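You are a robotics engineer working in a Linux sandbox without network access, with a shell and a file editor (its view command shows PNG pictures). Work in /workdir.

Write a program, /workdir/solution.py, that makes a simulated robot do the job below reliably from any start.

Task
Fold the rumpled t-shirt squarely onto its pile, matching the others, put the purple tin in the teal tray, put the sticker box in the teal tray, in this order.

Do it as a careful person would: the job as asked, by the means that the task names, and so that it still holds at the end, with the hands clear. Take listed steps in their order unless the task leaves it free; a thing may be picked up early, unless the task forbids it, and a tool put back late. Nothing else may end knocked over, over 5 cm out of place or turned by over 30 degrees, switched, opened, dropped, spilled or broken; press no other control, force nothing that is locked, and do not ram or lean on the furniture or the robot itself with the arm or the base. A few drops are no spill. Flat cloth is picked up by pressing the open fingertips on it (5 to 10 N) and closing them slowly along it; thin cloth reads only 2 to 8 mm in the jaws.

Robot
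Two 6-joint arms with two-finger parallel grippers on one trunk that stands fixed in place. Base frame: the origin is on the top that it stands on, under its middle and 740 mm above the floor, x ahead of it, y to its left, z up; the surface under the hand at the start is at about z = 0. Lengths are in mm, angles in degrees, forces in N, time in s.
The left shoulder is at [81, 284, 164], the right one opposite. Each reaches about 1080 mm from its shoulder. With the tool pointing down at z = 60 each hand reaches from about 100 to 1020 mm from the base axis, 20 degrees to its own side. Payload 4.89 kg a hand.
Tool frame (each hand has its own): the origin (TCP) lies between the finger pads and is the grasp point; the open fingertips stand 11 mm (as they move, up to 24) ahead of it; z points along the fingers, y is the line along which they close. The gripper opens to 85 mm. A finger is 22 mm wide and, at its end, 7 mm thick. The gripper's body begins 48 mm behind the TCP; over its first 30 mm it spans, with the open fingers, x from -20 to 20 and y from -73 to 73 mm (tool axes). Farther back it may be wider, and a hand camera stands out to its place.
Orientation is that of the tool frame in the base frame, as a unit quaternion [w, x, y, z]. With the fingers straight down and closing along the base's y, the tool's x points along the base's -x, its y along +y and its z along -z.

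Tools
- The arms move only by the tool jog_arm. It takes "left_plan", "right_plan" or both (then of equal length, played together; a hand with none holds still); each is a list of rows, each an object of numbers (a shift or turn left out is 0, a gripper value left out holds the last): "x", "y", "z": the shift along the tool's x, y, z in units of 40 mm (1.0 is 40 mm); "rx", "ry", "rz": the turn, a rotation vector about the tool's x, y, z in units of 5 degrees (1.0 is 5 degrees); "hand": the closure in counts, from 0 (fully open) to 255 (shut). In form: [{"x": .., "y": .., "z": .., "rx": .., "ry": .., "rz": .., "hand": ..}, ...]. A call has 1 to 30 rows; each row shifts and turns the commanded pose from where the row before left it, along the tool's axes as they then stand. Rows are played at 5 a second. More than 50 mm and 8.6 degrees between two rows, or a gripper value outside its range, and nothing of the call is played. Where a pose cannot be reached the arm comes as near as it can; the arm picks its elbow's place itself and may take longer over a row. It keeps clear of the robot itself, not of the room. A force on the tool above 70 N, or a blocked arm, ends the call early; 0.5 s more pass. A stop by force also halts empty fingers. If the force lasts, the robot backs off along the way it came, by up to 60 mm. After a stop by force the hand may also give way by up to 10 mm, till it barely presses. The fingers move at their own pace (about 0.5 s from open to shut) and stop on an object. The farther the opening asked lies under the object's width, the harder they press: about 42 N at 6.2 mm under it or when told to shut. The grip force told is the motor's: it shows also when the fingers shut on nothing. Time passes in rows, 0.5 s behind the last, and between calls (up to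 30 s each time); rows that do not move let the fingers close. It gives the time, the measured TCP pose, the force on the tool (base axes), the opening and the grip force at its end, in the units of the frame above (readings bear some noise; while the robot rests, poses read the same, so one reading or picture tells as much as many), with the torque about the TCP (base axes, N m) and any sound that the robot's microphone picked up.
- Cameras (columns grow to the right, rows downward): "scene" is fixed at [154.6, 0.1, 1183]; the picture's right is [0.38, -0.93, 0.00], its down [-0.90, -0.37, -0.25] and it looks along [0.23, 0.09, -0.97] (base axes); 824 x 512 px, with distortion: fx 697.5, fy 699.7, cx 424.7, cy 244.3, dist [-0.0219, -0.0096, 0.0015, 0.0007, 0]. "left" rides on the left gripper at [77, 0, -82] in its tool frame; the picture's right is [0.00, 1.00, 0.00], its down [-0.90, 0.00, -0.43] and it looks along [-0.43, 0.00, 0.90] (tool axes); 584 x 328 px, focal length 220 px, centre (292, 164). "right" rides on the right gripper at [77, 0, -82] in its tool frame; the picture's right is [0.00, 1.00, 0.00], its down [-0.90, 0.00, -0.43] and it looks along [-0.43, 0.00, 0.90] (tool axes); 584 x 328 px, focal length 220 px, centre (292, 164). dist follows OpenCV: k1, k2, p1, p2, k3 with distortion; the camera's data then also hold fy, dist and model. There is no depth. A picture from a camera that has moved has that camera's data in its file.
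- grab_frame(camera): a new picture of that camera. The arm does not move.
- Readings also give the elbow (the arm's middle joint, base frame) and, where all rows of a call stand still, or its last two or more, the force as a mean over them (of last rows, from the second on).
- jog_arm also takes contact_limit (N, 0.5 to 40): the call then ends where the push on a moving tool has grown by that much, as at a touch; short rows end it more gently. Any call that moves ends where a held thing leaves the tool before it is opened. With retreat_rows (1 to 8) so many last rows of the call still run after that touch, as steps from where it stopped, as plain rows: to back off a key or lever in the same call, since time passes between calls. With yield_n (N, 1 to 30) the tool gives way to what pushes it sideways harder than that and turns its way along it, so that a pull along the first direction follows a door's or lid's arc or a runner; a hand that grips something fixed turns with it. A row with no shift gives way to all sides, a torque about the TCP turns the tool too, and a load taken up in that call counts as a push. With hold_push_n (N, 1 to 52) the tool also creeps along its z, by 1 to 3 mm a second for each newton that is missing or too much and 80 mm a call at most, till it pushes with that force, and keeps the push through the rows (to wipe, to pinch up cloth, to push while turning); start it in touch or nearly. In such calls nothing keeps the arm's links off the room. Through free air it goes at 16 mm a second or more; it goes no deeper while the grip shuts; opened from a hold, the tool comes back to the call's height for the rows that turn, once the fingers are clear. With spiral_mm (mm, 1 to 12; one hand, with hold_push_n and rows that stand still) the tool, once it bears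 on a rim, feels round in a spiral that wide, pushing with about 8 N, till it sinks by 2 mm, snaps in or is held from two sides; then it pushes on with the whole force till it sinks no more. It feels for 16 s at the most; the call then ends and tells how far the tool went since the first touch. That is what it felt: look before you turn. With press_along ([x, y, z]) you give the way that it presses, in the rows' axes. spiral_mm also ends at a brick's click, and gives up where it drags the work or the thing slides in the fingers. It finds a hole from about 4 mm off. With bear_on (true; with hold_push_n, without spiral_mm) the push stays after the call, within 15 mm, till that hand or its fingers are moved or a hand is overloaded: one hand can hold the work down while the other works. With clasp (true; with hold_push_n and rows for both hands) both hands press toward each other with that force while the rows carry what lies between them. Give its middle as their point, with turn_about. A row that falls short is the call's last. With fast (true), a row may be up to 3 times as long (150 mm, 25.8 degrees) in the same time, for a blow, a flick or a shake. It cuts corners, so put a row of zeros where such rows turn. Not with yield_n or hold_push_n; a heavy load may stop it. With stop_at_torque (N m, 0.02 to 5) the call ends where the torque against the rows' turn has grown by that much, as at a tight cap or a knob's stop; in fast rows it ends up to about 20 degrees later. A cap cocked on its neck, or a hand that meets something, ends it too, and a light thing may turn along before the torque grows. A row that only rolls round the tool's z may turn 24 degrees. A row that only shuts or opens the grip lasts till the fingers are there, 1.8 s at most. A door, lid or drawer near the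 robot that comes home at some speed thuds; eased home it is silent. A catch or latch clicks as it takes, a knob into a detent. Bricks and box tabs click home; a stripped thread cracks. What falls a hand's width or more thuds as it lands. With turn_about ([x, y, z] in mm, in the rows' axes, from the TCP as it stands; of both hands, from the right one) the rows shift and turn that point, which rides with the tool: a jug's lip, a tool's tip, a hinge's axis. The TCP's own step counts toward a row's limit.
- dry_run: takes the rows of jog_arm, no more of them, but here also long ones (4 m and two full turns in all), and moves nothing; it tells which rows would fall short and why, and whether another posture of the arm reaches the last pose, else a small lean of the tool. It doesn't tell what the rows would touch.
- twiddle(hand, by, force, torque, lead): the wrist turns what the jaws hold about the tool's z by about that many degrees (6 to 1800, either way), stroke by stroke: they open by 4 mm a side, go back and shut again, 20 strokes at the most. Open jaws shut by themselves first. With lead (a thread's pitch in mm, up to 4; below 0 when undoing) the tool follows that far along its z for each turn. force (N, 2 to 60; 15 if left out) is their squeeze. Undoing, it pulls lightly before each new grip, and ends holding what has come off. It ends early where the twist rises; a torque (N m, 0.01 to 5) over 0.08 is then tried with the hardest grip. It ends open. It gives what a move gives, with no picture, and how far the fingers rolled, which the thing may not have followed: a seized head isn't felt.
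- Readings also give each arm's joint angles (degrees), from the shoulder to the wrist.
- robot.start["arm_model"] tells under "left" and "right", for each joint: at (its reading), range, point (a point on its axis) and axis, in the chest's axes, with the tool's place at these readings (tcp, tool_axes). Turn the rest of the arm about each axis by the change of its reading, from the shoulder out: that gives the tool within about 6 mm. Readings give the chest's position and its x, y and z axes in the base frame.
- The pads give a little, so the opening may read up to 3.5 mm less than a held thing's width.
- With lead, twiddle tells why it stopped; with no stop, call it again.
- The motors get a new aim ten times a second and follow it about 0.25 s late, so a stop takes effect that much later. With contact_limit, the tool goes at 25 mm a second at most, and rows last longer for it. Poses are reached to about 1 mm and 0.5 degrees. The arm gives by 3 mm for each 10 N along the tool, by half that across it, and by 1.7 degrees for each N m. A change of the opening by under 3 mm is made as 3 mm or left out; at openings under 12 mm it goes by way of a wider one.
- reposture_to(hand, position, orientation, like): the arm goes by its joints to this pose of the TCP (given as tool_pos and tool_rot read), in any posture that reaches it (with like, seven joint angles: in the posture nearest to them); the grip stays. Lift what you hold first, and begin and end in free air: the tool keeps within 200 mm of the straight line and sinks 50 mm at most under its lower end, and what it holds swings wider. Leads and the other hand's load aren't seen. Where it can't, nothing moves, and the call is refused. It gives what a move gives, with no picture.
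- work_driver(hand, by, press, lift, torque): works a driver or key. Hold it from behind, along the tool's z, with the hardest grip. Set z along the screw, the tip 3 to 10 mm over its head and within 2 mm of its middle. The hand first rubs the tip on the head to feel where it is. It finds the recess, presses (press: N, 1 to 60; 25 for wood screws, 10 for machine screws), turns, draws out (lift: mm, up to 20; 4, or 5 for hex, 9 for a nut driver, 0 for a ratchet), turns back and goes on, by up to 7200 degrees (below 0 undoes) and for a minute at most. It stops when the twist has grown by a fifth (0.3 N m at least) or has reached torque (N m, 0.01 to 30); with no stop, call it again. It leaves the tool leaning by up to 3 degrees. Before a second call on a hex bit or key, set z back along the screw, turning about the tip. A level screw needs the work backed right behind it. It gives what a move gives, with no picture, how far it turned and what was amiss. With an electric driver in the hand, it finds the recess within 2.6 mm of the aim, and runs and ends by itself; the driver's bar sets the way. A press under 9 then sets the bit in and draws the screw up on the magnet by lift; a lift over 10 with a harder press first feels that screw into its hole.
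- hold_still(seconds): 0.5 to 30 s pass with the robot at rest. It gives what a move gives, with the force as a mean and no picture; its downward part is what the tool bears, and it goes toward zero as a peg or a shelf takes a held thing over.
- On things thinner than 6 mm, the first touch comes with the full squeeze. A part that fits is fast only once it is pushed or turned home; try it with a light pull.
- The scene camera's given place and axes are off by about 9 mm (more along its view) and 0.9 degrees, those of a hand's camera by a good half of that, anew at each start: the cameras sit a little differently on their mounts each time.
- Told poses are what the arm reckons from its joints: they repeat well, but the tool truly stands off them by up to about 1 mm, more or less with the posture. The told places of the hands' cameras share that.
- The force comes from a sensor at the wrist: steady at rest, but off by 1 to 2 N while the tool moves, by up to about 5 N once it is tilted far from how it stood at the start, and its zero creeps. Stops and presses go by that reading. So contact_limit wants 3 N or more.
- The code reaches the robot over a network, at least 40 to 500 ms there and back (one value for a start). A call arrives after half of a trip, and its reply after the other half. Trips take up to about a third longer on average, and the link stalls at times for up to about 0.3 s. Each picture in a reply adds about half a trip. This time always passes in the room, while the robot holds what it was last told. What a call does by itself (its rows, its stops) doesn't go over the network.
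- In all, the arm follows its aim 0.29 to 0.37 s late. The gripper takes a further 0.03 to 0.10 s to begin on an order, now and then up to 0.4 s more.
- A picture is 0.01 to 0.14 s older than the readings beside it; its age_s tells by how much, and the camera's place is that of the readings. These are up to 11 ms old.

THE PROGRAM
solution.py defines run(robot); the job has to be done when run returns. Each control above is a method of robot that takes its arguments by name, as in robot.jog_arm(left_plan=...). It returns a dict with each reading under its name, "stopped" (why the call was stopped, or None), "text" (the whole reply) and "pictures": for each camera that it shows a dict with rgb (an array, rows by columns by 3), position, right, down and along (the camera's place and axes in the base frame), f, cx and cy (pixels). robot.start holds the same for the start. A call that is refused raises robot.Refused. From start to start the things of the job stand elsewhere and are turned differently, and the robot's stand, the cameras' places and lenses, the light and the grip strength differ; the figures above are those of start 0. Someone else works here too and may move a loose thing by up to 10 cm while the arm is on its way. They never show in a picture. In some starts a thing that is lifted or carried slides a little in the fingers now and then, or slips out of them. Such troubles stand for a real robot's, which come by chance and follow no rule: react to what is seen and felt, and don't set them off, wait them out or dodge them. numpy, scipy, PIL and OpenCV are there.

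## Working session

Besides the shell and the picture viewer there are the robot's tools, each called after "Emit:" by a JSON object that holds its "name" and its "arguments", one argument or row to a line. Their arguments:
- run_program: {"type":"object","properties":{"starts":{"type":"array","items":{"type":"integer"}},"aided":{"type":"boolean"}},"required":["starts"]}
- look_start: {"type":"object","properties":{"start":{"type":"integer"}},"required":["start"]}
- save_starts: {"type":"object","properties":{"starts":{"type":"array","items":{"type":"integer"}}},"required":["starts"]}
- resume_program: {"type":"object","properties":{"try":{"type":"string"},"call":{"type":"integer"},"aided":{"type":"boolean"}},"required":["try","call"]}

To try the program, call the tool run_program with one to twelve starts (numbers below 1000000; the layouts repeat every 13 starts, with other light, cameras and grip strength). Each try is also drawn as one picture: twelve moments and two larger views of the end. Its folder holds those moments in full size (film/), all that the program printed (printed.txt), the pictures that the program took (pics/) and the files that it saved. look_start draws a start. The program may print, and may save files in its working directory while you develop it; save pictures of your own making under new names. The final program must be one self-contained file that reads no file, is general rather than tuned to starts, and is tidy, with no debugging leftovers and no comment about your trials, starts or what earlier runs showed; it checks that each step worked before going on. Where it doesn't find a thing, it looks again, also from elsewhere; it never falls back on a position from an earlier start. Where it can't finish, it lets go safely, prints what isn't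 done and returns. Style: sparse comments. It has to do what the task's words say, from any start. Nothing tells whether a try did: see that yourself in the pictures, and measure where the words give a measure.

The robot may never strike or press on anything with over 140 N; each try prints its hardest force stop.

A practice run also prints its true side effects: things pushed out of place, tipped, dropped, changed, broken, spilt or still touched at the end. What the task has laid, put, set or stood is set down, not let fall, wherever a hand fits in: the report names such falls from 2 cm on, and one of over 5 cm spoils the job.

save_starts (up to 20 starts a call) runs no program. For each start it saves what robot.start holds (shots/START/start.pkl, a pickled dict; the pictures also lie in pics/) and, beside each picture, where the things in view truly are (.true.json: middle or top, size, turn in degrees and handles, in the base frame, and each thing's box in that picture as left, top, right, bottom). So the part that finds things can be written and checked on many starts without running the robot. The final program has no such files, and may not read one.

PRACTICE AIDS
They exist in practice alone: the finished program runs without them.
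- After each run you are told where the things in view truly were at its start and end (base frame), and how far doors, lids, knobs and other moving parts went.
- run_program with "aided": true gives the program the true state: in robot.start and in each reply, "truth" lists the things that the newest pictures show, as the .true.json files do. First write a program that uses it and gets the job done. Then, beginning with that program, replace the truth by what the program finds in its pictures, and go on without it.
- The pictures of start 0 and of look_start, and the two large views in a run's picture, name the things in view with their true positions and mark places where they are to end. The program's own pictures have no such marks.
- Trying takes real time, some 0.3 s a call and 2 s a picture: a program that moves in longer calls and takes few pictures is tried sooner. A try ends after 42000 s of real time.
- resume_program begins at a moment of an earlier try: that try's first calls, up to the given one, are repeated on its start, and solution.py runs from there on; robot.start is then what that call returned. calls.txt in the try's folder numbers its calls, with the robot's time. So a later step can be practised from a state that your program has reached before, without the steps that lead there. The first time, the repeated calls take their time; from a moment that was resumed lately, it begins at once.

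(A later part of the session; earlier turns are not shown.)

View /workdir/pics/seq.png

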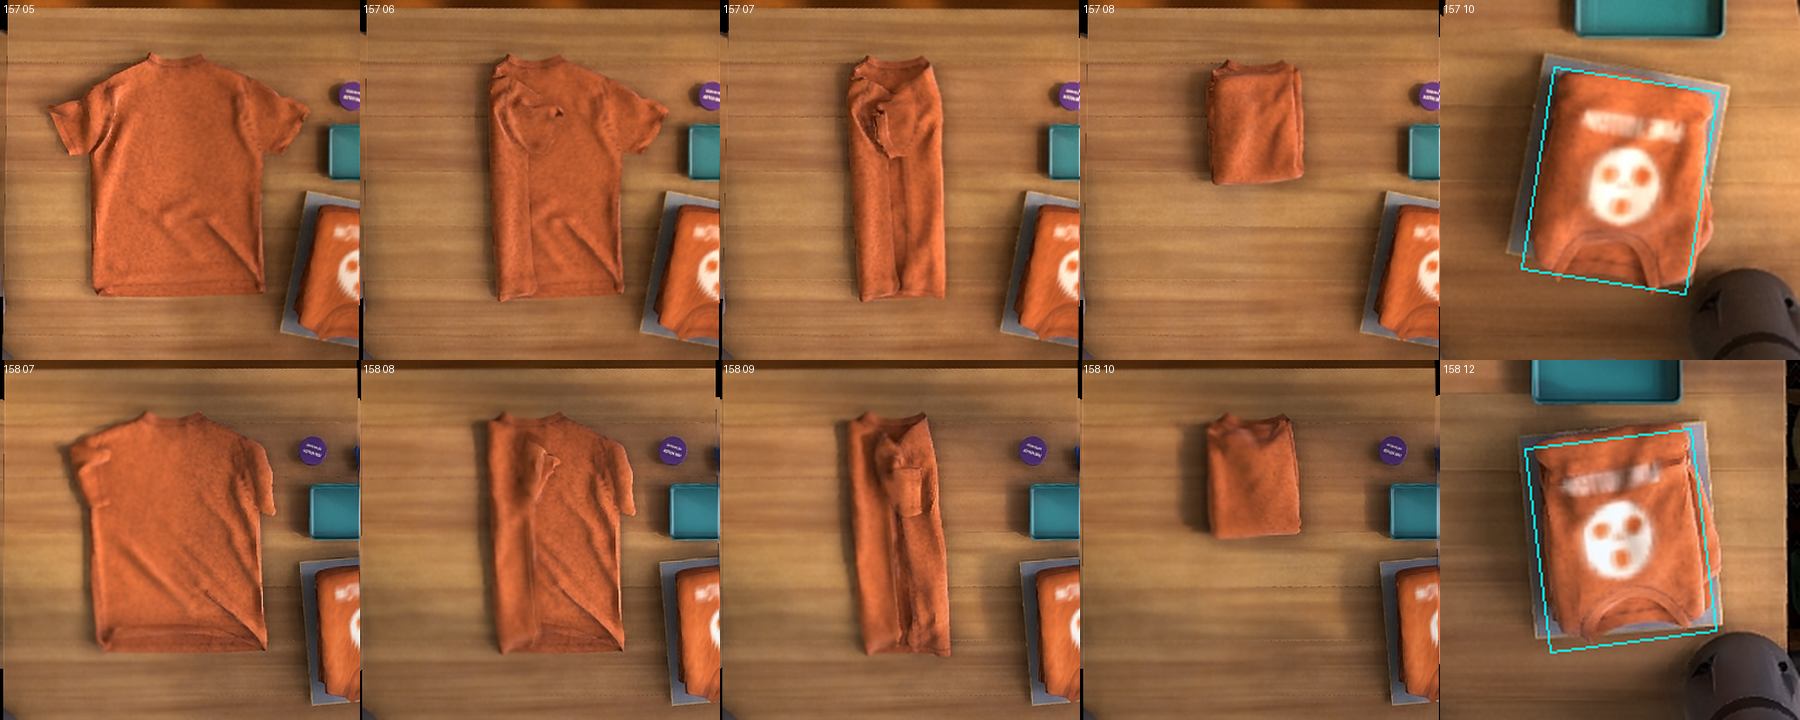

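View /workdir/pics/v.png

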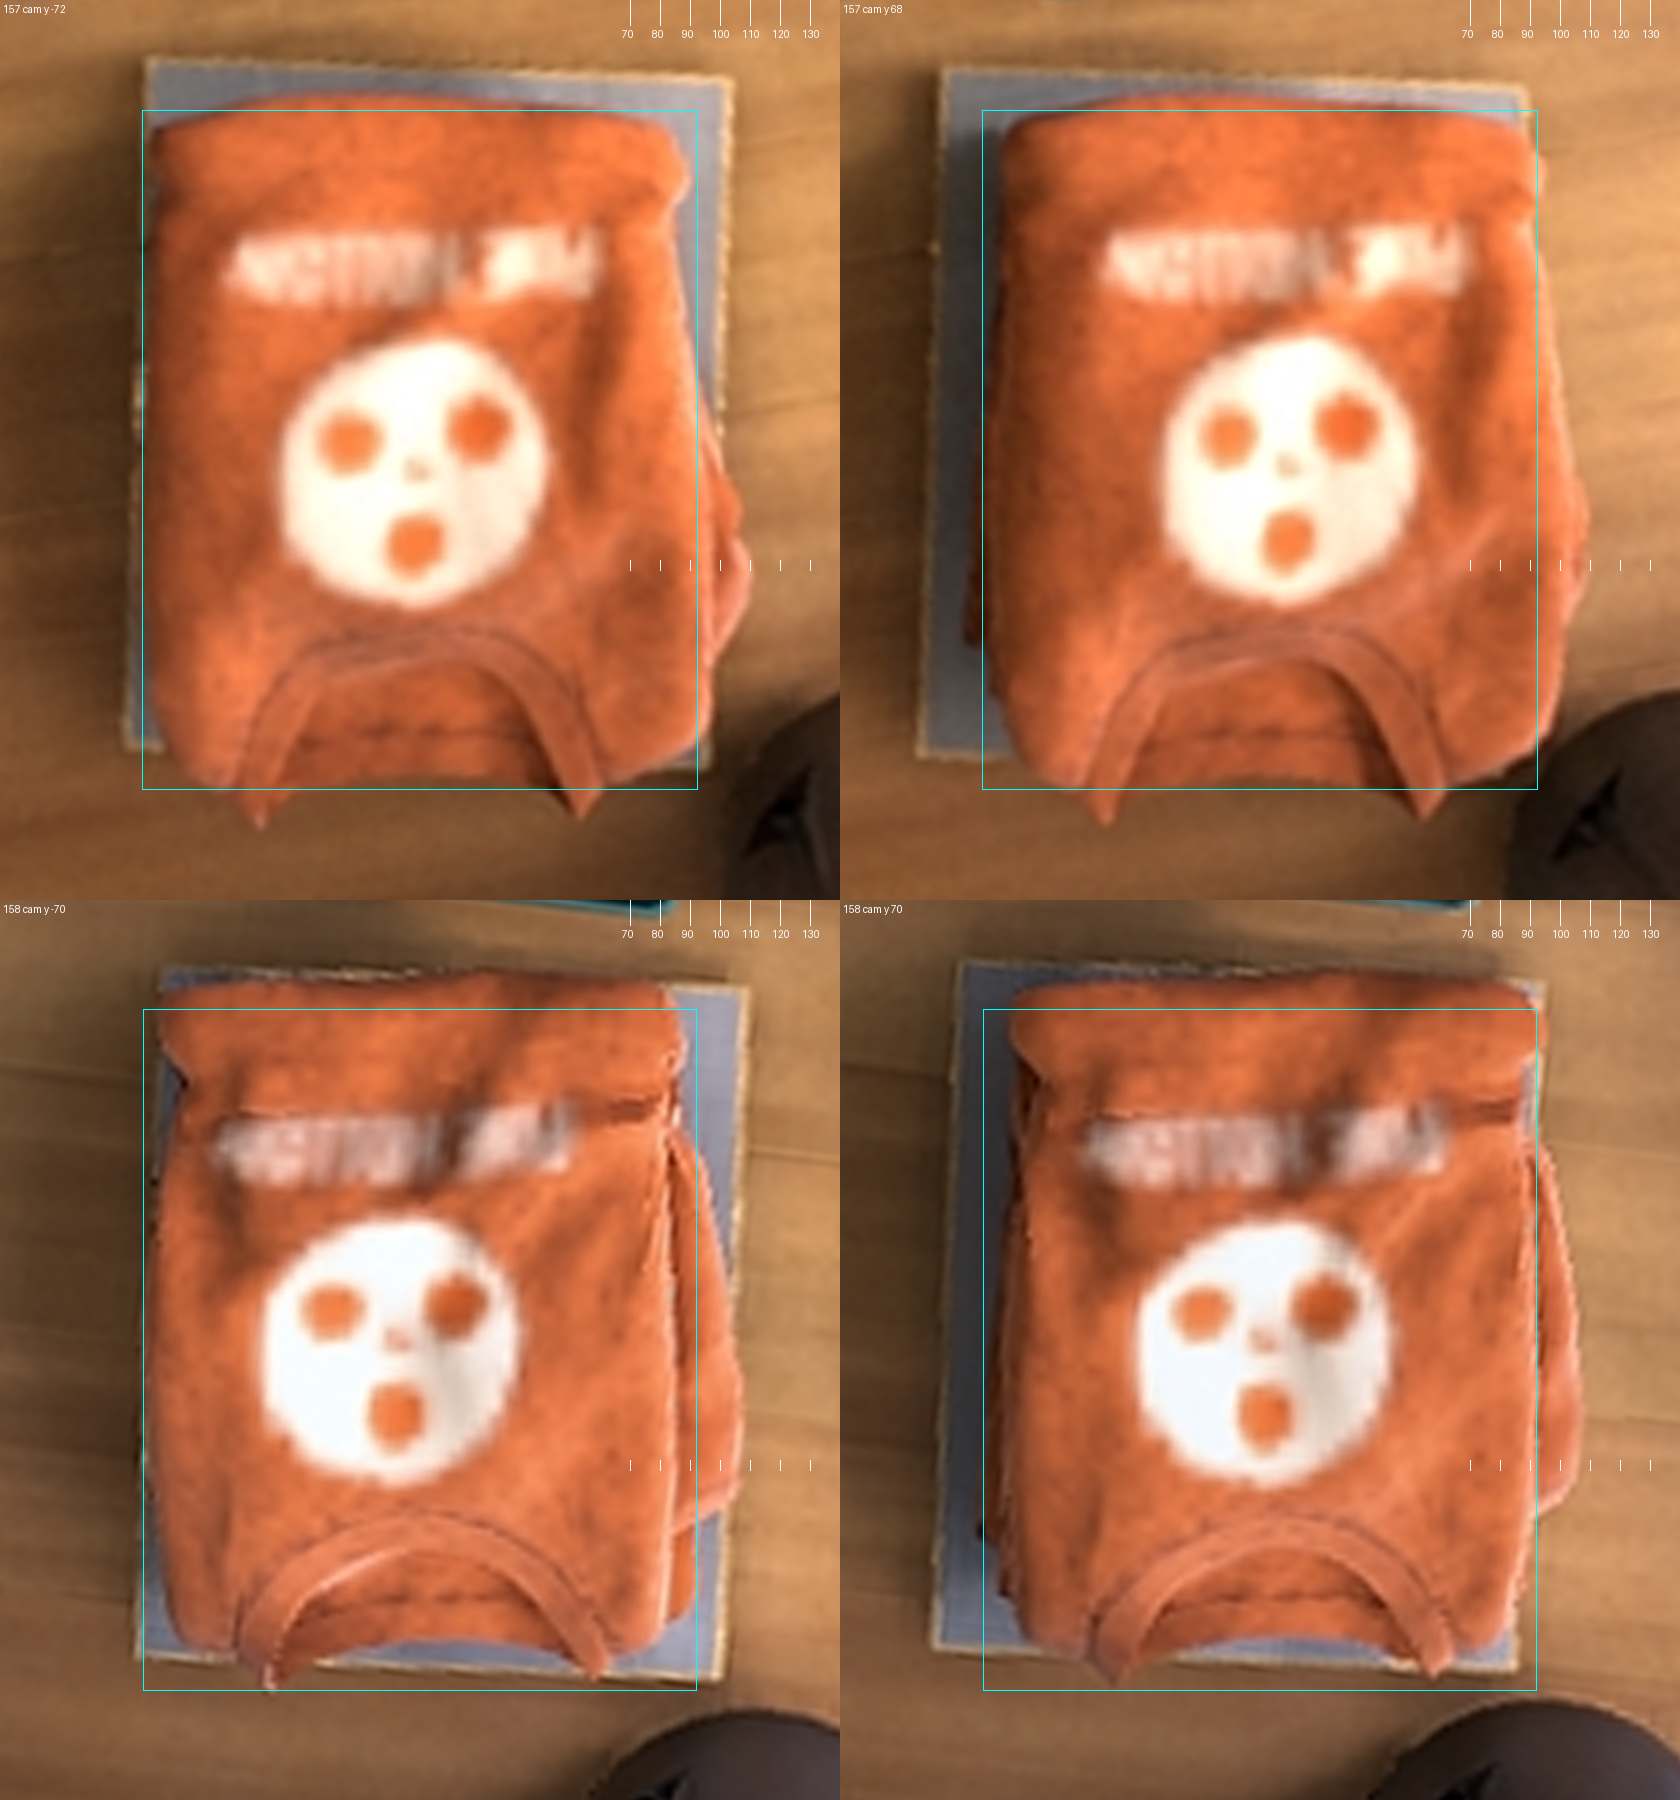

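```bash
cd /workdir && ls src dev | head -150 && cat dev/mk.sh dev/final.py && grep -n "^def \|^class \|^    def " solution.py | sed -n 1,200p
```

```text
dev:
conv.py
dbg.py
e1.py
e10.py
e11.py
e12.py
e13.py
e14.py
e15.py
e16.py
e17.py
e18.py
e19.py
e2.py
e20.py
e3.py
e4.py
e5.py
e6.py
e7.py
e8.py
e9.py
exp.py
fake.py
final.py
final_028.py
final_032.py
kcmp.py
kend.py
kin.py
kk.py
ks.py
kz.py
lg.sh
load.py
looks.pkl
mk.sh
motion.py
see.py
sheet.py
t1.py
t10.py
t11.py
t12.py
t13.py
t14.py
t15.py
t16.py
t17.py
t18.py
t19.py
t2.py
t20.py
t21.py
t22.py
t23.py
t24.py
t25.py
t26.py
t27.py
t28.py
t29.py
t3.py
t30.py
t31.py
t32.py
t33.py
t34.py
t35.py
t36.py
t4.py
t40.py
t41.py
t42.py
t43.py
t44.py
t45.py
t46.py
t5.py
t50.py
t51.py
t52.py
t53.py
t54.py
t55.py
t56.py
t57.py
t6.py
t7.py
t8.py
t9.py

src:
a_geom.py
b_arms.py
c_cloth.py
d_see.py
e_scene.py
f_shirt.py
g_unfold.py
h_fold.py
i_items.py
y_main.py
cd /workdir; (cat src/[a-y]_*.py dev/dbg.py; for f in "$@"; do cat dev/$f; done) > solution.py; python3 -m py_compile solution.py; date
"""src parts -> tidy single file without debugging calls."""
import glob, re, sys
parts = [open(p).read().strip('\n') for p in sorted(glob.glob('/workdir/src/[a-y]_*.py'))]
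s = '\n\n\n'.join(parts) + '\n'
s = s.replace('''        if "would fall short" in reply["text"]:
            trace("VETO"''', '''            trace("VETO"''')
s = re.sub(r'(?m)^ *(trace|trace_move|keep|keep_scene)\(.*\n', '', s)
s = s.replace('Arms(Counted(robot))', 'Arms(robot)')
lines = s.split('\n')
for i, l in enumerate(lines):
    if l.rstrip().endswith(' as why:'):
        ind = len(l) - len(l.lstrip()); body = []
        for m in lines[i + 1:]:
            if m.strip() and len(m) - len(m.lstrip()) <= ind: break
            body.append(m)
        if 'why' not in '\n'.join(body): lines[i] = l.replace(' as why', '')
s = '\n'.join(lines)
open(sys.argv[1] if len(sys.argv) > 1 else '/workdir/solution.py', 'w').write(s)
23:class Trouble(Exception):
27:class Missed(Trouble):
31:def vec(*a):
35:def norm(v):
39:def unit(v):
43:def perp(v):
47:def heading(v):
51:def bearing(deg):
55:def wrap(deg, period=360):
59:def turn(axis, deg):
63:def down(yaw=0.0, lean=0.0, towards=(1, 0)):
68:def yaw_of(R):
72:def angle_between(R, S):
76:class Chain:
79:    def __init__(self, start, hand):
92:    def forward(self, q):
101:    def solve(self, p, R, q):
112:    def spheres(self, q, gap):
124:    def stretch(self, p, R):
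132:    def reach_lean(self, p):
142:class Arms:
145:    def __init__(self, robot):
153:    def note(self, reply, sync=()):
162:    def pos(self, h):
165:    def force(self, h):
168:    def grip(self, h):
171:    def holds(self, h):
174:    def can(self, action, leeway=0):
184:    def robot_can(self, track):
196:    def choose(self, actions):
203:    def first(self, actions):
206:    def clearance(self, bulk):
221:    def check(self, paths):
239:    def rows(self, h, poses):
250:    def play(self, paths, **options):
275:    def path(self, legs, step, spin, ease, reach):
307:    def swing(self, h, p, R, q, S):
319:    def move(self, *legs, step=45.0, spin=7.5, ease=False, reach=True, **options):
323:def tip_at(p, R, gap=None):
327:def rise(a, hands, z):
334:def park(a, h):
341:def travel(a, goals):
348:    def go(a, parked, way):
356:def pinch(a, spots, gap=26, z=0.0, push=7.0):
373:def held(a, hands):
378:def release(a, hands, gap=22, back=32, reach=True):
384:def trail(a, hands, start, end, height, swing=0.0, span=0.0):
390:    def hold(xy, z, share=1.0):
393:    def pull():
412:def lay_by_two(a, grips, way, height, span, gap=26):
426:def fold_over(a, moves, lean, z=0.0, gap=26, land=14):
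445:def carry_to_pile(a, packet, pile, splay, pitch, dodge):
449:    def hold(centre, z, yaw, share, aside=0):
459:    def follow(*keys, step):
490:def disc(mm):
494:def grown(mask, mm):
498:def opened(mask, mm):
502:def closed(mask, mm):
506:def blobs(mask, least=0):
513:def filled(points):
518:def sample(image, xy, order=0):
522:class Rect:
523:    def __init__(self, centre, axis, length, width, top=0.0):
527:    def around(cls, mask):
532:    def along(cls, points, axis):
537:    def edges(self, points):
543:    def local(self, xy):
546:    def at(self, along, across):
549:    def mask(self, margin=0.0):
553:class View:
556:    def __init__(self, picture, hand, mount=np.zeros(6)):
566:    def frame(self, mount=None):
571:    def pixels(self, points, mount=None):
582:    def past_fingers(self):
590:    def top(self, z=0.0):
594:class Top:
597:    def __init__(self, view, z):
607:def calibrate(views, table):
630:    def moved(view, xy, mounts):
635:    def misfit(x):
643:def mean_of(tops, layer):
647:def shares(views, z=0.0):
653:def find_table(views):
662:def print_height(views, points):
664:    def spread(z):
671:def pile_outline(views, near, z):
676:class Scene:
679:    def __init__(self, a):
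689:    def view(self, h):
692:    def look(self, poses):
696:    def look_at_pile(self, centre):
699:    def survey(self, views):
723:    def plan_room(self, beside):
734:    def find_pile(self, patch):
749:    def loose_cloth(self, share):
752:    def shirt(self):
764:class Shirt:
767:    def __init__(self, cloth, white, tops):
778:    def covers(self, origin, u, v, us, vs):
782:    def around(self, place, radius):
785:    def tip(self, way, among=None):
790:    def farthest(self, place):
793:    def inside(self, tip, depth=19):
797:    def end_near(self, place):
802:    def away_from(self, ends):
807:    def depths(self, hem):
810:    def sleeves(self, hem):
814:    def rolled(self, hem):
819:    def edge_near(self, place, outward):
824:    def hem(self):
839:    def unbroken(self, p, q):
844:    def face_up(self, hem):
848:    def spread(self, hem, slack):
864:def both_ways(p, q):
869:def hands_for(p):
873:def ways_across(scene, height, overshoots):
881:def ways_along(scene):
885:def drag_heap(scene, shirt):
889:    def drag(a, h):
902:def hang_out(a, scene, h):
909:def drag_by(scene, grips, z=0.0):
910:    def drag(a, h, grip):
917:def drag_by_tip(scene, shirt, tip):
921:def drag_off_pile(scene, misses):
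926:def lay_pair(scene, shirt, tips):
934:def lay_by_hem(scene, shirt, hem):
944:def next_pair(shirt, ends):
951:def unfold(scene, stage, ends):
993:def let_go(scene):
1003:    def set_down(a, shifts):
1019:def overhang(scene, view, body, side):
1027:def fold_side(scene, shirt, body, side):
1038:    def turn_in(a, out, lean, wide):
1063:def measure(scene, axis):
1072:def measure_strip(scene, axis):
1082:def fold_hem(scene, shirt, strip, bite):
1092:    def turn_up(a, lean):
1099:def fold(scene, shirt, body):
1117:def stack(scene, packet):
1124:def neat_on_pile(scene):
1144:def spot(scene, view, name):
1157:def find(scene, name):
1174:def lies_in(thing, tray):
1179:def plan_grasp(thing, name, view, tray, tried):
1188:    def score(grasp):
1197:def pick(scene, name, thing, yaw, size):
1217:def set_down(scene, name, place, yaw=None):
1231:def put_in_tray(scene, name, beside=None):
1261:def shirt_onto_pile(scene):
1279:def stand_clear(a):
1290:def run(robot):
```

```bash
cd /workdir && sed -n '/^def pinch/,/^def ways_across/p' solution.py
```

```text
def pinch(a, spots, gap=26, z=0.0, push=7.0):
    """Presses open fingertips on the cloth at {hand: (xy, rotation)} and closes them slowly."""
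    touch = {h: tip_at((*xy, z + 9 + 11 * abs(R[2, 0])), a.chain[h].reach_lean(vec(*xy, z + 33)) @ R)[0] for h, (xy, R) in spots.items()}
    travel(a, {h: (touch[h] + (0, 0, 70), R, gap) for h, (xy, R) in spots.items()})
    gaps, hands = [gap, gap, *np.linspace(gap, 13, int((gap - 13) / 6) + 1), 0], list(spots)
    for force in (push, 9.5):
        a.move({h: (touch[h] + (0, 0, 20), None, gap) for h in hands})
        if not a.move({h: (touch[h],) for h in hands}, step=10, contact_limit=12):
            break
        a.play({h: [(*a.aim[h], g) for g in gaps] for h in hands}, hold_push_n=force)
        hands = [h for h in hands if not a.holds(h)]
        if not hands:
            return
    release(a, spots, gap)
    raise Missed("the cloth could not be pinched")


def held(a, hands):
    if not all(a.holds(h) for h in hands):
        raise Trouble("no cloth in the fingers")


def release(a, hands, gap=22, back=32, reach=True):
    a.move({h: (None, None, gap) for h in hands})
    clear = {h: a.pos(h) - back * a.aim[h][1][:, 2] + (0, 0, 8) for h in hands}
    a.move({h: (clear[h],) for h in hands}, {h: (clear[h] + (0, 0, 45),) for h in hands}, reach=reach)


def trail(a, hands, start, end, height, swing=0.0, span=0.0):
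    """Lifts the held cloth till it hangs, draws it taut between two hands and trails it out from start to end."""
    first, last, way = a.pos(hands[0])[:2], a.pos(hands[-1])[:2], unit(end - start)
    centre, apart, before = (first + last) / 2, max(norm(first - last) - 20, 0), heading(first - last)
    yaw = {h: yaw_of(a.aim[h][1]) for h in hands}

    def hold(xy, z, share=1.0):
        return {h: ((*(xy + SIDE[h] * apart / 2 * bearing(before + share * swing)), z), down(yaw[h] + share * swing)) for h in hands}

    def pull():
        a.move(hold(start, height), {}, {})
        return (a.force("right") - a.force("left"))[:2] @ bearing(before + swing)

    steps = np.linspace(0, 1, 2 + int(abs(swing) / 20))[1:]
    a.move(hold(centre, 0.6 * height, 0), *[hold(centre + (start - centre) * s, height * min(0.8 + s, 1), s) for s in steps])
    slack = pull()
    while apart < span:
        apart = min(apart + 14, span) if a.robot else span
        if pull() - slack > min(4.5, *(0.9 * a.grip(h) for h in hands)):
            break
    held(a, hands)
    laying = [hold(start, height - 20), hold(start + 70 * way, height - 90), hold(end - 80 * way, 76), hold(end, 50)]
    apart = max(apart - 12, 0)  # taut cloth would spring back from the hand that opens first
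    a.move(*laying, hold(end, 48))
    held(a, hands)
    release(a, hands, 30)


def lay_by_two(a, grips, way, height, span, gap=26):
    """Pinches at {hand: xy} and trails the cloth out; returns where the hands let go.

    The way is a start, an end and the heading from the right hand to the left one.
    """
    start, end, after = way
    before = heading(grips["left"] - grips["right"])
    swing = wrap(after - before)
    natural = {h: heading(p - a.chain[h].base[:2]) + 15 * SIDE[h] - swing / 2 for h, p in grips.items()}
    pinch(a, {h: (p, down(natural[h] + wrap(before - natural[h], 180))) for h, p in grips.items()}, gap)
    trail(a, HANDS, start, end, height, swing, span)
    return [a.pos(h)[:2] for h in HANDS]


def fold_over(a, moves, lean, z=0.0, gap=26, land=14):
    """Pinches at the starts of {hand: (start, end, yaw)} and turns the cloth over to the ends, keeping hold."""
    pinch(a, {h: (p, down(yaw)) for h, (p, q, yaw) in moves.items()}, gap, z)
    n = 6 + int(max(norm(q - p) for p, q, _ in moves.values()) / 70)
    legs = []
    for s in np.linspace(0, 1, n + 1)[1:]:
        legs.append({h: tip_at((*(p + (q - p) * (1 - math.cos(s * math.pi)) / 2),
                                z + 4 + 0.35 * norm(q - p) * math.sin(s * math.pi) + (land - 4) * s), down(yaw, lean * s, p - q))
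                     for h, (p, q, yaw) in moves.items()})
    try:
        a.move(*legs)
    except Trouble:
        if all(map(a.holds, moves)):
            raise
        a.move({h: tip_at((*p, z + 12), down(yaw)) for h, (p, q, yaw) in moves.items()})
        release(a, moves)
        raise Missed("the cloth slipped out of a hand")


def carry_to_pile(a, packet, pile, splay, pitch, dodge):
    """Lifts the packet by the corners of its fold and lays it, turned over, from the pile's collar end on."""
    half, length, bite = max(packet.width / 2 - 17, 65), packet.length, 17

    def hold(centre, z, yaw, share, aside=0):
        axis, leg = bearing(yaw), {}
        for h in HANDS:
            tip = *(centre + (SIDE[h] * half - 0.2 * splay[h] + 0.25 * max(aside, 0)) * perp(axis)), z
            for angle in np.arange(share * pitch[h], -25, -2.0):
                leg[h] = tip_at(tip, turn((*perp(axis), 0), angle) @ turn((*axis, 0), -splay[h] - aside * (h == "right")) @ down(yaw - 90 * SIDE[h]))
                if a.chain[h].stretch(*leg[h][:2]) < 788:
                    break
        return leg

    def follow(*keys, step):
        keys = np.array([(*centre, *rest) for centre, *rest in keys])
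        fine = np.concatenate([np.linspace(p, q, math.ceil(norm((q - p)[:3]) / step) + 1)[1:] for p, q in zip(keys, keys[1:])])
        a.move(*[hold(k[:2], *k[2:]) for k in fine], step=step + 8, reach=False)
        held(a, HANDS)

    fold, before, after = packet.centre - packet.axis * (length / 2 - bite), heading(packet.axis), heading(pile.axis)
    pinch(a, {h: ((p + TIP * R[:, 2])[:2], R) for h, (p, R, _) in hold(fold, 0, before, 0).items()}, 41, 6, 9.5)
    high, collar = pile.top + length + 17, pile.at(2 - length / 2, 1)
    lifted = fold + packet.axis * 70, high, before, 0, 0
    near = collar + pile.axis * 45 + perp(pile.axis) * 25, high, after, 0.9, 0.7 * dodge
    over = collar, high - 8, after, 1, dodge
    follow(*[(fold + packet.axis * x, z, before, 0, 0) for x, z in ((0, 10), (10, 70), (40, 160))], lifted, step=35)
    follow(lifted, near, step=32)
    follow(near, over, step=12)
    a.move(*[{h: () for h in HANDS}] * 3, reach=False)
    laying = [(0, length - 13, 1, dodge), (18, length - 33, 1, dodge), (95, length - 105, 0.9, 0),
              (length - 65, 55, 0.8, -20), (length - bite, 19, 0.7, -35)]  # ends with both corners tipped outwards
    follow(over, *[(collar + pile.axis * x, pile.top + z, after, *rest) for x, z, *rest in laying], step=25)
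    release(a, HANDS, 30, reach=False)


# Top views share one grid: rows run towards the robot, columns to its right.
CORNER, CELL, SHAPE = vec(900, 900), 2.0, (480, 900)
GRID = CORNER - CELL * np.moveaxis(np.indices(SHAPE), 0, -1)

# Colours as log(red / green) and log(green / blue), less those of the table.
TINTS = {"table": [(0, 0)], "cloth": [(0.33, 0.04), (0.27, -0.09)], "grey": [(-0.27, -0.45)],
         "purple tin": [(0, -0.78)], "sticker box": [(-0.48, -0.78)], "teal tray": [(-1.0, -0.48)]}


def disc(mm):
    return cv2.getStructuringElement(cv2.MORPH_ELLIPSE, (2 * round(mm / CELL) + 1,) * 2)


def grown(mask, mm):
    return (cv2.dilate if mm > 0 else cv2.erode)(mask.astype(np.uint8), disc(abs(mm))) > 0


def opened(mask, mm):
    return grown(grown(mask, -mm), mm)


def closed(mask, mm):
    return grown(grown(mask, mm), -mm)


def blobs(mask, least=0):
    """The connected parts of a mask with at least this area in square mm, the largest first."""
    _, labels, stats, _ = cv2.connectedComponentsWithStats(mask.astype(np.uint8))
    area = stats[1:, cv2.CC_STAT_AREA] * CELL ** 2
    return [labels == i + 1 for i in np.argsort(-area)[:12] if area[i] >= least]


def filled(points):
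    hull = cv2.convexHull(np.round((CORNER - points) / CELL)[:, ::-1].astype(np.int32))
    return cv2.fillConvexPoly(np.zeros(SHAPE, np.uint8), hull, 1) > 0


def sample(image, xy, order=0):
    return ndi.map_coordinates(image, ((CORNER - xy) / CELL).T, order=order, mode="nearest")


class Rect:
    def __init__(self, centre, axis, length, width, top=0.0):
        self.centre, self.axis, self.length, self.width, self.top = centre, axis, length, width, top

    @classmethod
    def around(cls, mask):
        centre, (w, h), angle = cv2.minAreaRect(GRID[mask].astype(np.float32))
        return cls(vec(*centre), bearing(angle + 90 * (h > w)), max(w, h) + CELL, min(w, h) + CELL)

    @classmethod
    def along(cls, points, axis):
        frame = np.array([axis, perp(axis)])
        local = points @ frame.T
        return cls((local.max(0) + local.min(0)) / 2 @ frame, axis, *np.ptp(local, axis=0) + CELL)

    def edges(self, points):
        """Rows of how far along, with the left and the right edge there, short of the rounded ends."""
        along, across = self.local(points).T
        rows = [(x, across[np.abs(along - x) < 10]) for x in np.linspace(22 - self.length / 2, self.length / 2 - 50, 7)]
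        return np.array([(x, y.max(initial=0) + 1, y.min(initial=0) - 1) for x, y in rows])

    def local(self, xy):
        return (xy - self.centre) @ np.stack([self.axis, perp(self.axis)], 1)

    def at(self, along, across):
        return self.centre + along * self.axis + across * perp(self.axis)

    def mask(self, margin=0.0):
        return (np.abs(self.local(GRID)) < vec(self.length, self.width) / 2 + margin).all(-1)


class View:
    """A hand camera's picture; mount is the correction of the camera's turn and place."""

    def __init__(self, picture, hand, mount=np.zeros(6)):
        self.picture, self.hand, self.mount = picture, hand, mount
        self.logs = np.log(cv2.GaussianBlur(picture["rgb"].astype(np.float32), (0, 0), 0.7) + 4)
        self.tint = -np.diff(self.logs, axis=2)
        self.glare = np.clip((np.exp(self.logs[..., 0]) - 228) / 26, 0, 1)  # red is clipped here
        wood = self.tint[(np.abs(self.tint - (0.33, 0.44)) < (0.13, 0.2)).all(2) & (self.logs[..., 1] > 3.8) & (self.glare == 0)]
        self.tint -= np.median(wood, 0) if len(wood) > 500 else vec(0.33, 0.44)
        self.tint[..., 0] += 0.11 * self.glare
        self.free = self.past_fingers()

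    def frame(self, mount=None):
        mount = self.mount if mount is None else mount
        axes = np.array([self.picture[k] for k in ("right", "down", "along")], float).T
        return vec(*self.picture["position"]) + axes @ mount[3:], axes @ Rot.from_rotvec(np.radians(mount[:3])).as_matrix()

    def pixels(self, points, mount=None):
        origin, axes = self.frame(mount)
        p, d = self.picture, (points - origin) @ axes
        x, y = np.moveaxis(d[..., :2] / np.maximum(d[..., 2:], 1e-3), -1, 0)
        if p.get("dist") is not None:
            k1, k2, p1, p2, k3 = p["dist"]
            r2 = np.minimum(x * x + y * y, 2.5)
            k = 1 + r2 * (k1 + r2 * (k2 + r2 * k3))
            x, y = x * k + 2 * p1 * x * y + p2 * (r2 + 2 * x * x), y * k + p1 * (r2 + 2 * y * y) + 2 * p2 * x * y
        return np.stack([p["cx"] + p["f"] * x, p["cy"] + p.get("fy", p["f"]) * y], -1)

    def past_fingers(self):
        """The pixels that the hand's own open fingers leave free."""
        p, free = self.picture, np.ones(self.logs.shape[:2], np.uint8)
        for side in (1, -1):
            outline = vec((0.36, 0.12), (0.62, 0.14), (0.9, 0.4), (2, 0.8), (2, 1), (0, 1), (0, 0.6), (0.34, 0.57)) * (side, 1)
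            cv2.fillPoly(free, [np.round(outline * p["f"] + (p["cx"], p["cy"])).astype(np.int32)], 0)
        return free

    def top(self, z=0.0):
        return Top(self, z)


class Top:
    """A view redrawn from straight above, as if all lay at height z."""

    def __init__(self, view, z):
        uv = view.pixels(np.dstack([GRID, np.full(SHAPE, z)])).astype(np.float32)
        self.seen = cv2.remap(view.free, uv, None, cv2.INTER_NEAREST) > 0
        self.tint = cv2.remap(view.tint, uv, None, cv2.INTER_LINEAR)
        self.light = cv2.remap(view.logs[..., 1], uv, None, cv2.INTER_LINEAR)
        nearest = np.argmin([np.min([((self.tint - t) ** 2).sum(2) for t in np.float32(tints)], 0) for tints in TINTS.values()], 0)
        self.has = {name: (nearest == i) & self.seen for i, name in enumerate(TINTS)}
        self.trust = self.seen - 0.8 * self.has["table"] * cv2.remap(view.glare, uv, None, cv2.INTER_LINEAR)


def calibrate(views, table):
    """Finds how the cameras sit on their mounts from the table's grain in overlapping views."""
    grain, good = [], []
    for view in views:
        top = view.top()
        bare = grown(top.has["table"] & table & (np.linalg.norm(GRID - view.frame()[0][:2], axis=2) < 520), -5).astype(np.float32)
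        blur = [cv2.GaussianBlur(top.light * bare, (0, 0), s) / (cv2.GaussianBlur(bare, (0, 0), s) + 1e-3) for s in (1, 5)]
        grain.append(np.clip(blur[0] - blur[1], -0.06, 0.06) * bare)
        good.append(cv2.blur(bare, (41, 41)) > 0.85)
    pairs, steps = [], np.moveaxis(np.mgrid[-10:11, -10:11], 0, -1)
    for i, j in itertools.combinations(range(len(views)), 2):
        found = []
        for r, c in np.argwhere((good[i] & good[j])[30:-30:25, 30:-30:25]) * 25 + 30:
            score = cv2.matchTemplate(grain[j][r - 30:r + 31, c - 30:c + 31], grain[i][r - 20:r + 21, c - 20:c + 21], cv2.TM_CCOEFF_NORMED)
            if score.max() > 0.6:
                weight = np.exp((score - score.max()) * 25)[..., None]
                shift = (steps * weight).sum((0, 1)) / weight.sum()
                spread = np.einsum("abi,abj->ij", (steps - shift) * weight, steps - shift) / weight.sum() * CELL ** 2
                value, axes = np.linalg.eigh(spread)
                found.append((GRID[r, c], GRID[r, c] - shift * CELL, (axes / (0.5 + value / 4)).T))
        if found:
            pairs.append((i, j, *map(np.array, zip(*found))))

    def moved(view, xy, mounts):
        (p, R), (q, S) = view.frame(), view.frame(mounts[HANDS.index(view.hand)])
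        rays = (np.c_[xy, np.zeros(len(xy))] - p) @ R @ S.T
        return q[:2] - rays[:, :2] * q[2] / rays[:, 2:]

    def misfit(x):
        mounts = x.reshape(2, 6)
        apart = [np.einsum("nij,nj->ni", w, moved(views[i], p, mounts) - moved(views[j], q, mounts)).ravel() for i, j, p, q, w in pairs]
        return np.concatenate([*apart, (mounts / (0.3, 0.3, 0.3, 3, 3, 3)).ravel()])

    return dict(zip(HANDS, least_squares(misfit, np.zeros(12), loss="soft_l1", x_scale="jac").x.reshape(2, 6)))


def mean_of(tops, layer):
    return sum(layer(top) * top.trust for top in tops) / np.maximum(sum(top.trust for top in tops), 0.01)


def shares(views, z=0.0):
    """For each colour, the share of the views that show it at each place; and where any view sees."""
    tops = [view.top(z) for view in views]
    return {name: mean_of(tops, lambda top: top.has[name]) for name in TINTS}, np.any([top.seen for top in tops], 0)


def find_table(views):
    bare = blobs(opened(shares(views)[0]["table"] > 0.5, 8))[0]
    x, y = GRID[..., 0], GRID[..., 1]
    far = np.median(np.where(bare, x, 0).max(0)[np.abs(y[0]) < 300])
    rows = (x[:, 0] > far - 300) & (x[:, 0] < far - 20)
    left, right = np.median(np.where(bare, y, 0).max(1)[rows]), np.median(np.where(bare, y, 0).min(1)[rows])
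    return (x > 0) & (x < far - 3) & (y < left - 3) & (y > right + 3)


def print_height(views, points):
    """The height at which the views agree best about the print on the cloth."""
    def spread(z):
        where = np.c_[points, np.full(len(points), z)]
        return np.std([ndi.map_coordinates(view.tint[..., 0], view.pixels(where).T[::-1], order=1) for view in views], 0).mean()

    return min(np.arange(10.0, 130, 2), key=spread)


def pile_outline(views, near, z):
    cloth = (shares(views, z)[0]["cloth"] > 0.6) & near
    return opened(ndi.binary_fill_holes(closed(cloth, 6)), 6)


class Scene:
    """What stands where on the table."""

    def __init__(self, a):
        self.a, self.mounts = a, dict.fromkeys(HANDS, np.zeros(6))
        views = []
        for shift in (0, -60, -120):
            for x, y, z, yaw in ((520, 250, 430, 90), (500, 240, 430, 0), (290, 250, 480, 0), (520, 200, 430, -90)):
                views += self.look({h: (vec(x, SIDE[h] * y + shift, z), down(SIDE[h] * yaw), 85) for h in HANDS})
            if self.survey(views):
                return
        raise Trouble("the pile was not found")

    def view(self, h):
        return View(self.a.robot.grab_frame(camera=h)["pictures"][h], h, self.mounts[h])

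    def look(self, poses):
        travel(self.a, poses)
        return [self.view(h) for h in poses]

    def look_at_pile(self, centre):
        return [self.look({"right": (vec(*(centre + (155, side)), 340), down(0, 30, (-1, 0)), 85)})[0] for side in (-70, 70)]

    def survey(self, views):
        self.table = find_table(views)
        for _ in range(2):
            self.mounts = calibrate(views, self.table)
            for view in views:
                view.mount = self.mounts[view.hand]
        share, seen = shares(views)
        cloths = [filled(GRID[part]) for part in blobs(closed(opened((share["cloth"] > 0.4) & self.table, 6), 8), 12000)]
        board = [(share["grey"] > 0.4)[grown(part, 16) & ~part].mean() for part in cloths]
        if max(board, default=0) < 0.15:
            return False
        patch = cloths.pop(int(np.argmax(board)))
        things = grown(self.table, -10) & seen & opened(share["table"] < 0.3, 6) & (GRID[..., 0] > 135)
        for part in cloths:
            things &= ~grown(part, 30)
        self.heights = LOW * (grown(things, 12) & ~grown(patch, 40) | things)
        for part in blobs(things & ~grown(patch, 60) & (share["grey"] > 0.4), 20000):
            self.heights[filled(GRID[part])] = 92
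        self.a.height = lambda xy: sample(self.heights, xy)
        self.seen_at = {name: GRID[part].mean(0) for name in ("purple tin", "sticker box", "teal tray")
                        for part in blobs(opened((share[name] > 0.4) & self.table, 4), 500)[:1]}
        self.plan_room(GRID[patch].mean(0)[1])
        return self.find_pile(patch)

    def plan_room(self, beside):
        """Finds the free lane beside the pile, and the line in it on which the shirt is folded."""
        x, y = GRID[:, 0, 0], GRID[0, :, 1]
        self.far = GRID[self.table][:, 0].max()
        free = (self.table & (self.heights == 0))[(x > 150) & (x < self.far - 40)].all(0)
        lanes, count = ndi.label(free)
        lane = y[lanes == 1 + np.argmax([(lanes == i + 1).sum() for i in range(count)])]
        self.right, self.left = lane.min(), lane.max()
        by_sleeve = GRID[(self.heights > 0) & (GRID[..., 0] > 440) & (GRID[..., 1] < self.right), 1].max(initial=-1000)
        self.middle = max(min(0.0, self.left - 265), self.right + 172, by_sleeve + 208)

    def find_pile(self, patch):
        """The pile's top becomes a rectangle whose axis runs from the collar to the fold."""
        views = self.look_at_pile(GRID[patch].mean(0))
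        top = print_height(views, GRID[grown(patch, -30)])
        parts = blobs(pile_outline(views, grown(patch, 45) & self.table, top - 8), 25000)
        if not parts:
            return False
        mark = grown(parts[0], -15) & (shares(views, top)[0]["cloth"] < 0.4)
        if not mark.any():
            return False
        self.pile = Rect.around(parts[0])
        self.pile.axis, self.pile.top = self.pile.axis * np.sign(self.pile.local(GRID[mark])[:, 0].mean()), top
        self.heights[self.pile.mask(5)] = top
        return True

    def loose_cloth(self, share):
        return blobs(closed(opened((share["cloth"] > 0.6) & self.table & ~self.pile.mask(18), 4), 5), 11000)[:1]

    def shirt(self):
        """Looks at the free lane with both hands, from further places where the shirt isn't wholly seen."""
        views = []
        for x, y, half in ((450, 0, 145), (350, -100, 115), (570, 40, 145), (450, -280, 145)):
            views += self.look({h: (vec(x, min(self.middle + y, 120) + SIDE[h] * half, 440), down(-90 * SIDE[h]), 85) for h in HANDS})
            share, seen = shares(views)
            for part in self.loose_cloth(share):
                if seen[grown(part, 10)].all():
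                    return Shirt(part, share["grey"] > 0.6, [view.top(3) for view in views])
        return None


class Shirt:
    """The shirt's outline on the table, with how pale and how creased it looks at each place."""

    def __init__(self, cloth, white, tops):
        self.mask = blobs(ndi.binary_fill_holes(closed(cloth | opened(white & filled(GRID[cloth]), 4), 4)))[0]
        self.points = GRID[self.mask]
        self.centre, self.area = self.points.mean(0), len(self.points) * CELL ** 2
        line = max(cv2.findContours(self.mask.astype(np.uint8), cv2.RETR_EXTERNAL, cv2.CHAIN_APPROX_NONE)[0], key=len)
        self.outline = CORNER - CELL * line[:, 0, ::-1]
        self.corners = CORNER - CELL * cv2.approxPolyDP(cv2.convexHull(line), 2.0, True)[:, 0, ::-1]
        red = mean_of(tops, lambda top: ndi.gaussian_filter(top.tint[..., 0], 1))
        self.pale = np.median(red[self.mask]) - red > 0.12
        self.creased = mean_of(tops, lambda top: np.abs(ndi.gaussian_filter(top.light, 1.5) - ndi.gaussian_filter(top.light, 6))) > 0.07

    def covers(self, origin, u, v, us, vs):
        points = origin + np.array(list(itertools.product(us, vs))) @ np.array([u, v])
        return sample(self.mask.astype(np.uint8), points).mean()

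    def around(self, place, radius):
        return self.points[np.linalg.norm(self.points - place, axis=1) < radius]

    def tip(self, way, among=None):
        points = self.outline if among is None else among
        reach = points @ unit(way)
        return points[reach > reach.max() - 1.5].mean(0)

    def farthest(self, place):
        return self.tip(self.outline[np.argmax(np.linalg.norm(self.outline - place, axis=1))] - place)

    def inside(self, tip, depth=19):
        """A place to pinch, a little way in from a point of the outline."""
        return tip + depth * unit(self.around(tip, depth + 26).mean(0) - tip)

    def end_near(self, place):
        """The shirt's end next to where a hand let go of it."""
        nearest = self.outline[np.argmin(np.linalg.norm(self.outline - place, axis=1))]
        return self.tip(place - self.centre, self.around(nearest, 45))

    def away_from(self, ends):
        """The direction from the line between two places towards the shirt's middle."""
        across = perp(unit(ends[1] - ends[0]))
        return across if (self.centre - ends[0]) @ across > 0 else -across

    def depths(self, hem):
        return (self.outline - hem[0]) @ self.away_from(hem)

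    def sleeves(self, hem):
        upper = self.outline[self.depths(hem) > 0.55 * self.depths(hem).max()]
        return [self.tip(side * perp(self.away_from(hem)), upper) for side in (1, -1)]

    def rolled(self, hem):
        """Whether the shirt has rolled about its length, so that the sleeves lie above and below the body."""
        shoulders = self.outline[self.depths(hem) > 0.75 * self.depths(hem).max()]
        return np.ptp(shoulders @ unit(hem[1] - hem[0])) < 285

    def edge_near(self, place, outward):
        """Where the cloth ends on the line from a place outwards."""
        near = self.around(place, 40) - place
        return place + outward * (near[np.abs(near @ perp(outward)) < 8] @ outward).max(initial=-10)

    def hem(self):
        """The two ends of a straight edge about as long as the hem, with square corners; the body lies to the right of their line."""
        best, found = 1.76, None
        for p, q in itertools.permutations(self.corners, 2):
            size, u = norm(q - p), unit(q - p)
            v = -perp(u)
            if 245 < size < 345 and (self.centre - p) @ v > 0:
                along, deep = np.linspace(20, size - 20, 15), np.linspace(25, 190, 9)
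                free = 1 - max(self.covers(p, u, v, along, (-24,)), *(self.covers(p, u, v, (x,), deep) for x in (-32, size + 32)))
                score = min(self.covers(p, u, v, half, deep) for half in (along[:3], along, along[-3:])) + free - abs(size - 318) / 1000
                ends = score > best and (self.tip(-u - v, self.around(p, 45)), self.tip(u - v, self.around(q, 45)))
                if ends and self.unbroken(*ends):
                    best, found = score, ends
        return found

    def unbroken(self, p, q):
        """Tells a hem from the shirt's side, which is longer and has the notch of the armpit."""
        size, u = norm(q - p), unit(q - p)
        return 258 < size < 336 and self.covers(p, u, -perp(u), np.linspace(20, size - 20, 40), (22,)) == 1

    def face_up(self, hem):
        chest = Rect((hem[0] + hem[1]) / 2 + 225 * self.away_from(hem), self.away_from(hem), 76, 150)
        return (self.pale & chest.mask() & grown(self.mask, -6)).sum() * CELL ** 2 > 120

    def spread(self, hem, slack):
        """The body's frame, from the middle of the hem to that of the neck, where the shirt lies flat."""
        foot, axis = (hem[0] + hem[1]) / 2, self.away_from(hem)
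        body = Rect(foot, axis, 0, norm(hem[1] - hem[0]))
        local = body.local(self.points)
        body.length = local[np.abs(local[:, 1]) < 100, 0].max()
        top = local[(local[:, 0] > body.length - 24) & (np.abs(local[:, 1]) < 130), 1]
        neck = (top.max() + top.min()) / 2
        body.axis = unit(body.at(body.length, neck) - foot)
        full = self.covers(foot, body.axis, perp(body.axis), np.linspace(15, body.length - 60, 30), np.linspace(-140, 140, 20))
        sleeves = min(local[:, 1].max(), -local[:, 1].min())
        creased = self.creased[Rect(body.at(150, 0), body.axis, 265, 250).mask()].mean()
        whole = body.length > SHORT and body.width > 294 - 8 * slack and full > 0.975 and sleeves > 168 - 10 * slack
        return body if whole and np.ptp(top) < 225 and abs(neck) < 35 + 10 * slack and creased < 0.21 + 0.1 * slack else None


def both_ways(p, q):
    """The two ways to give two places to the hands, the uncrossed one first."""
    return sorted([dict(left=p, right=q), dict(left=q, right=p)], key=lambda grips: grips["right"][1] - grips["left"][1])


def hands_for(p):
    return HANDS if p[1] > 0 else HANDS[::-1]


def ways_across(scene, height, overshoots):
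```

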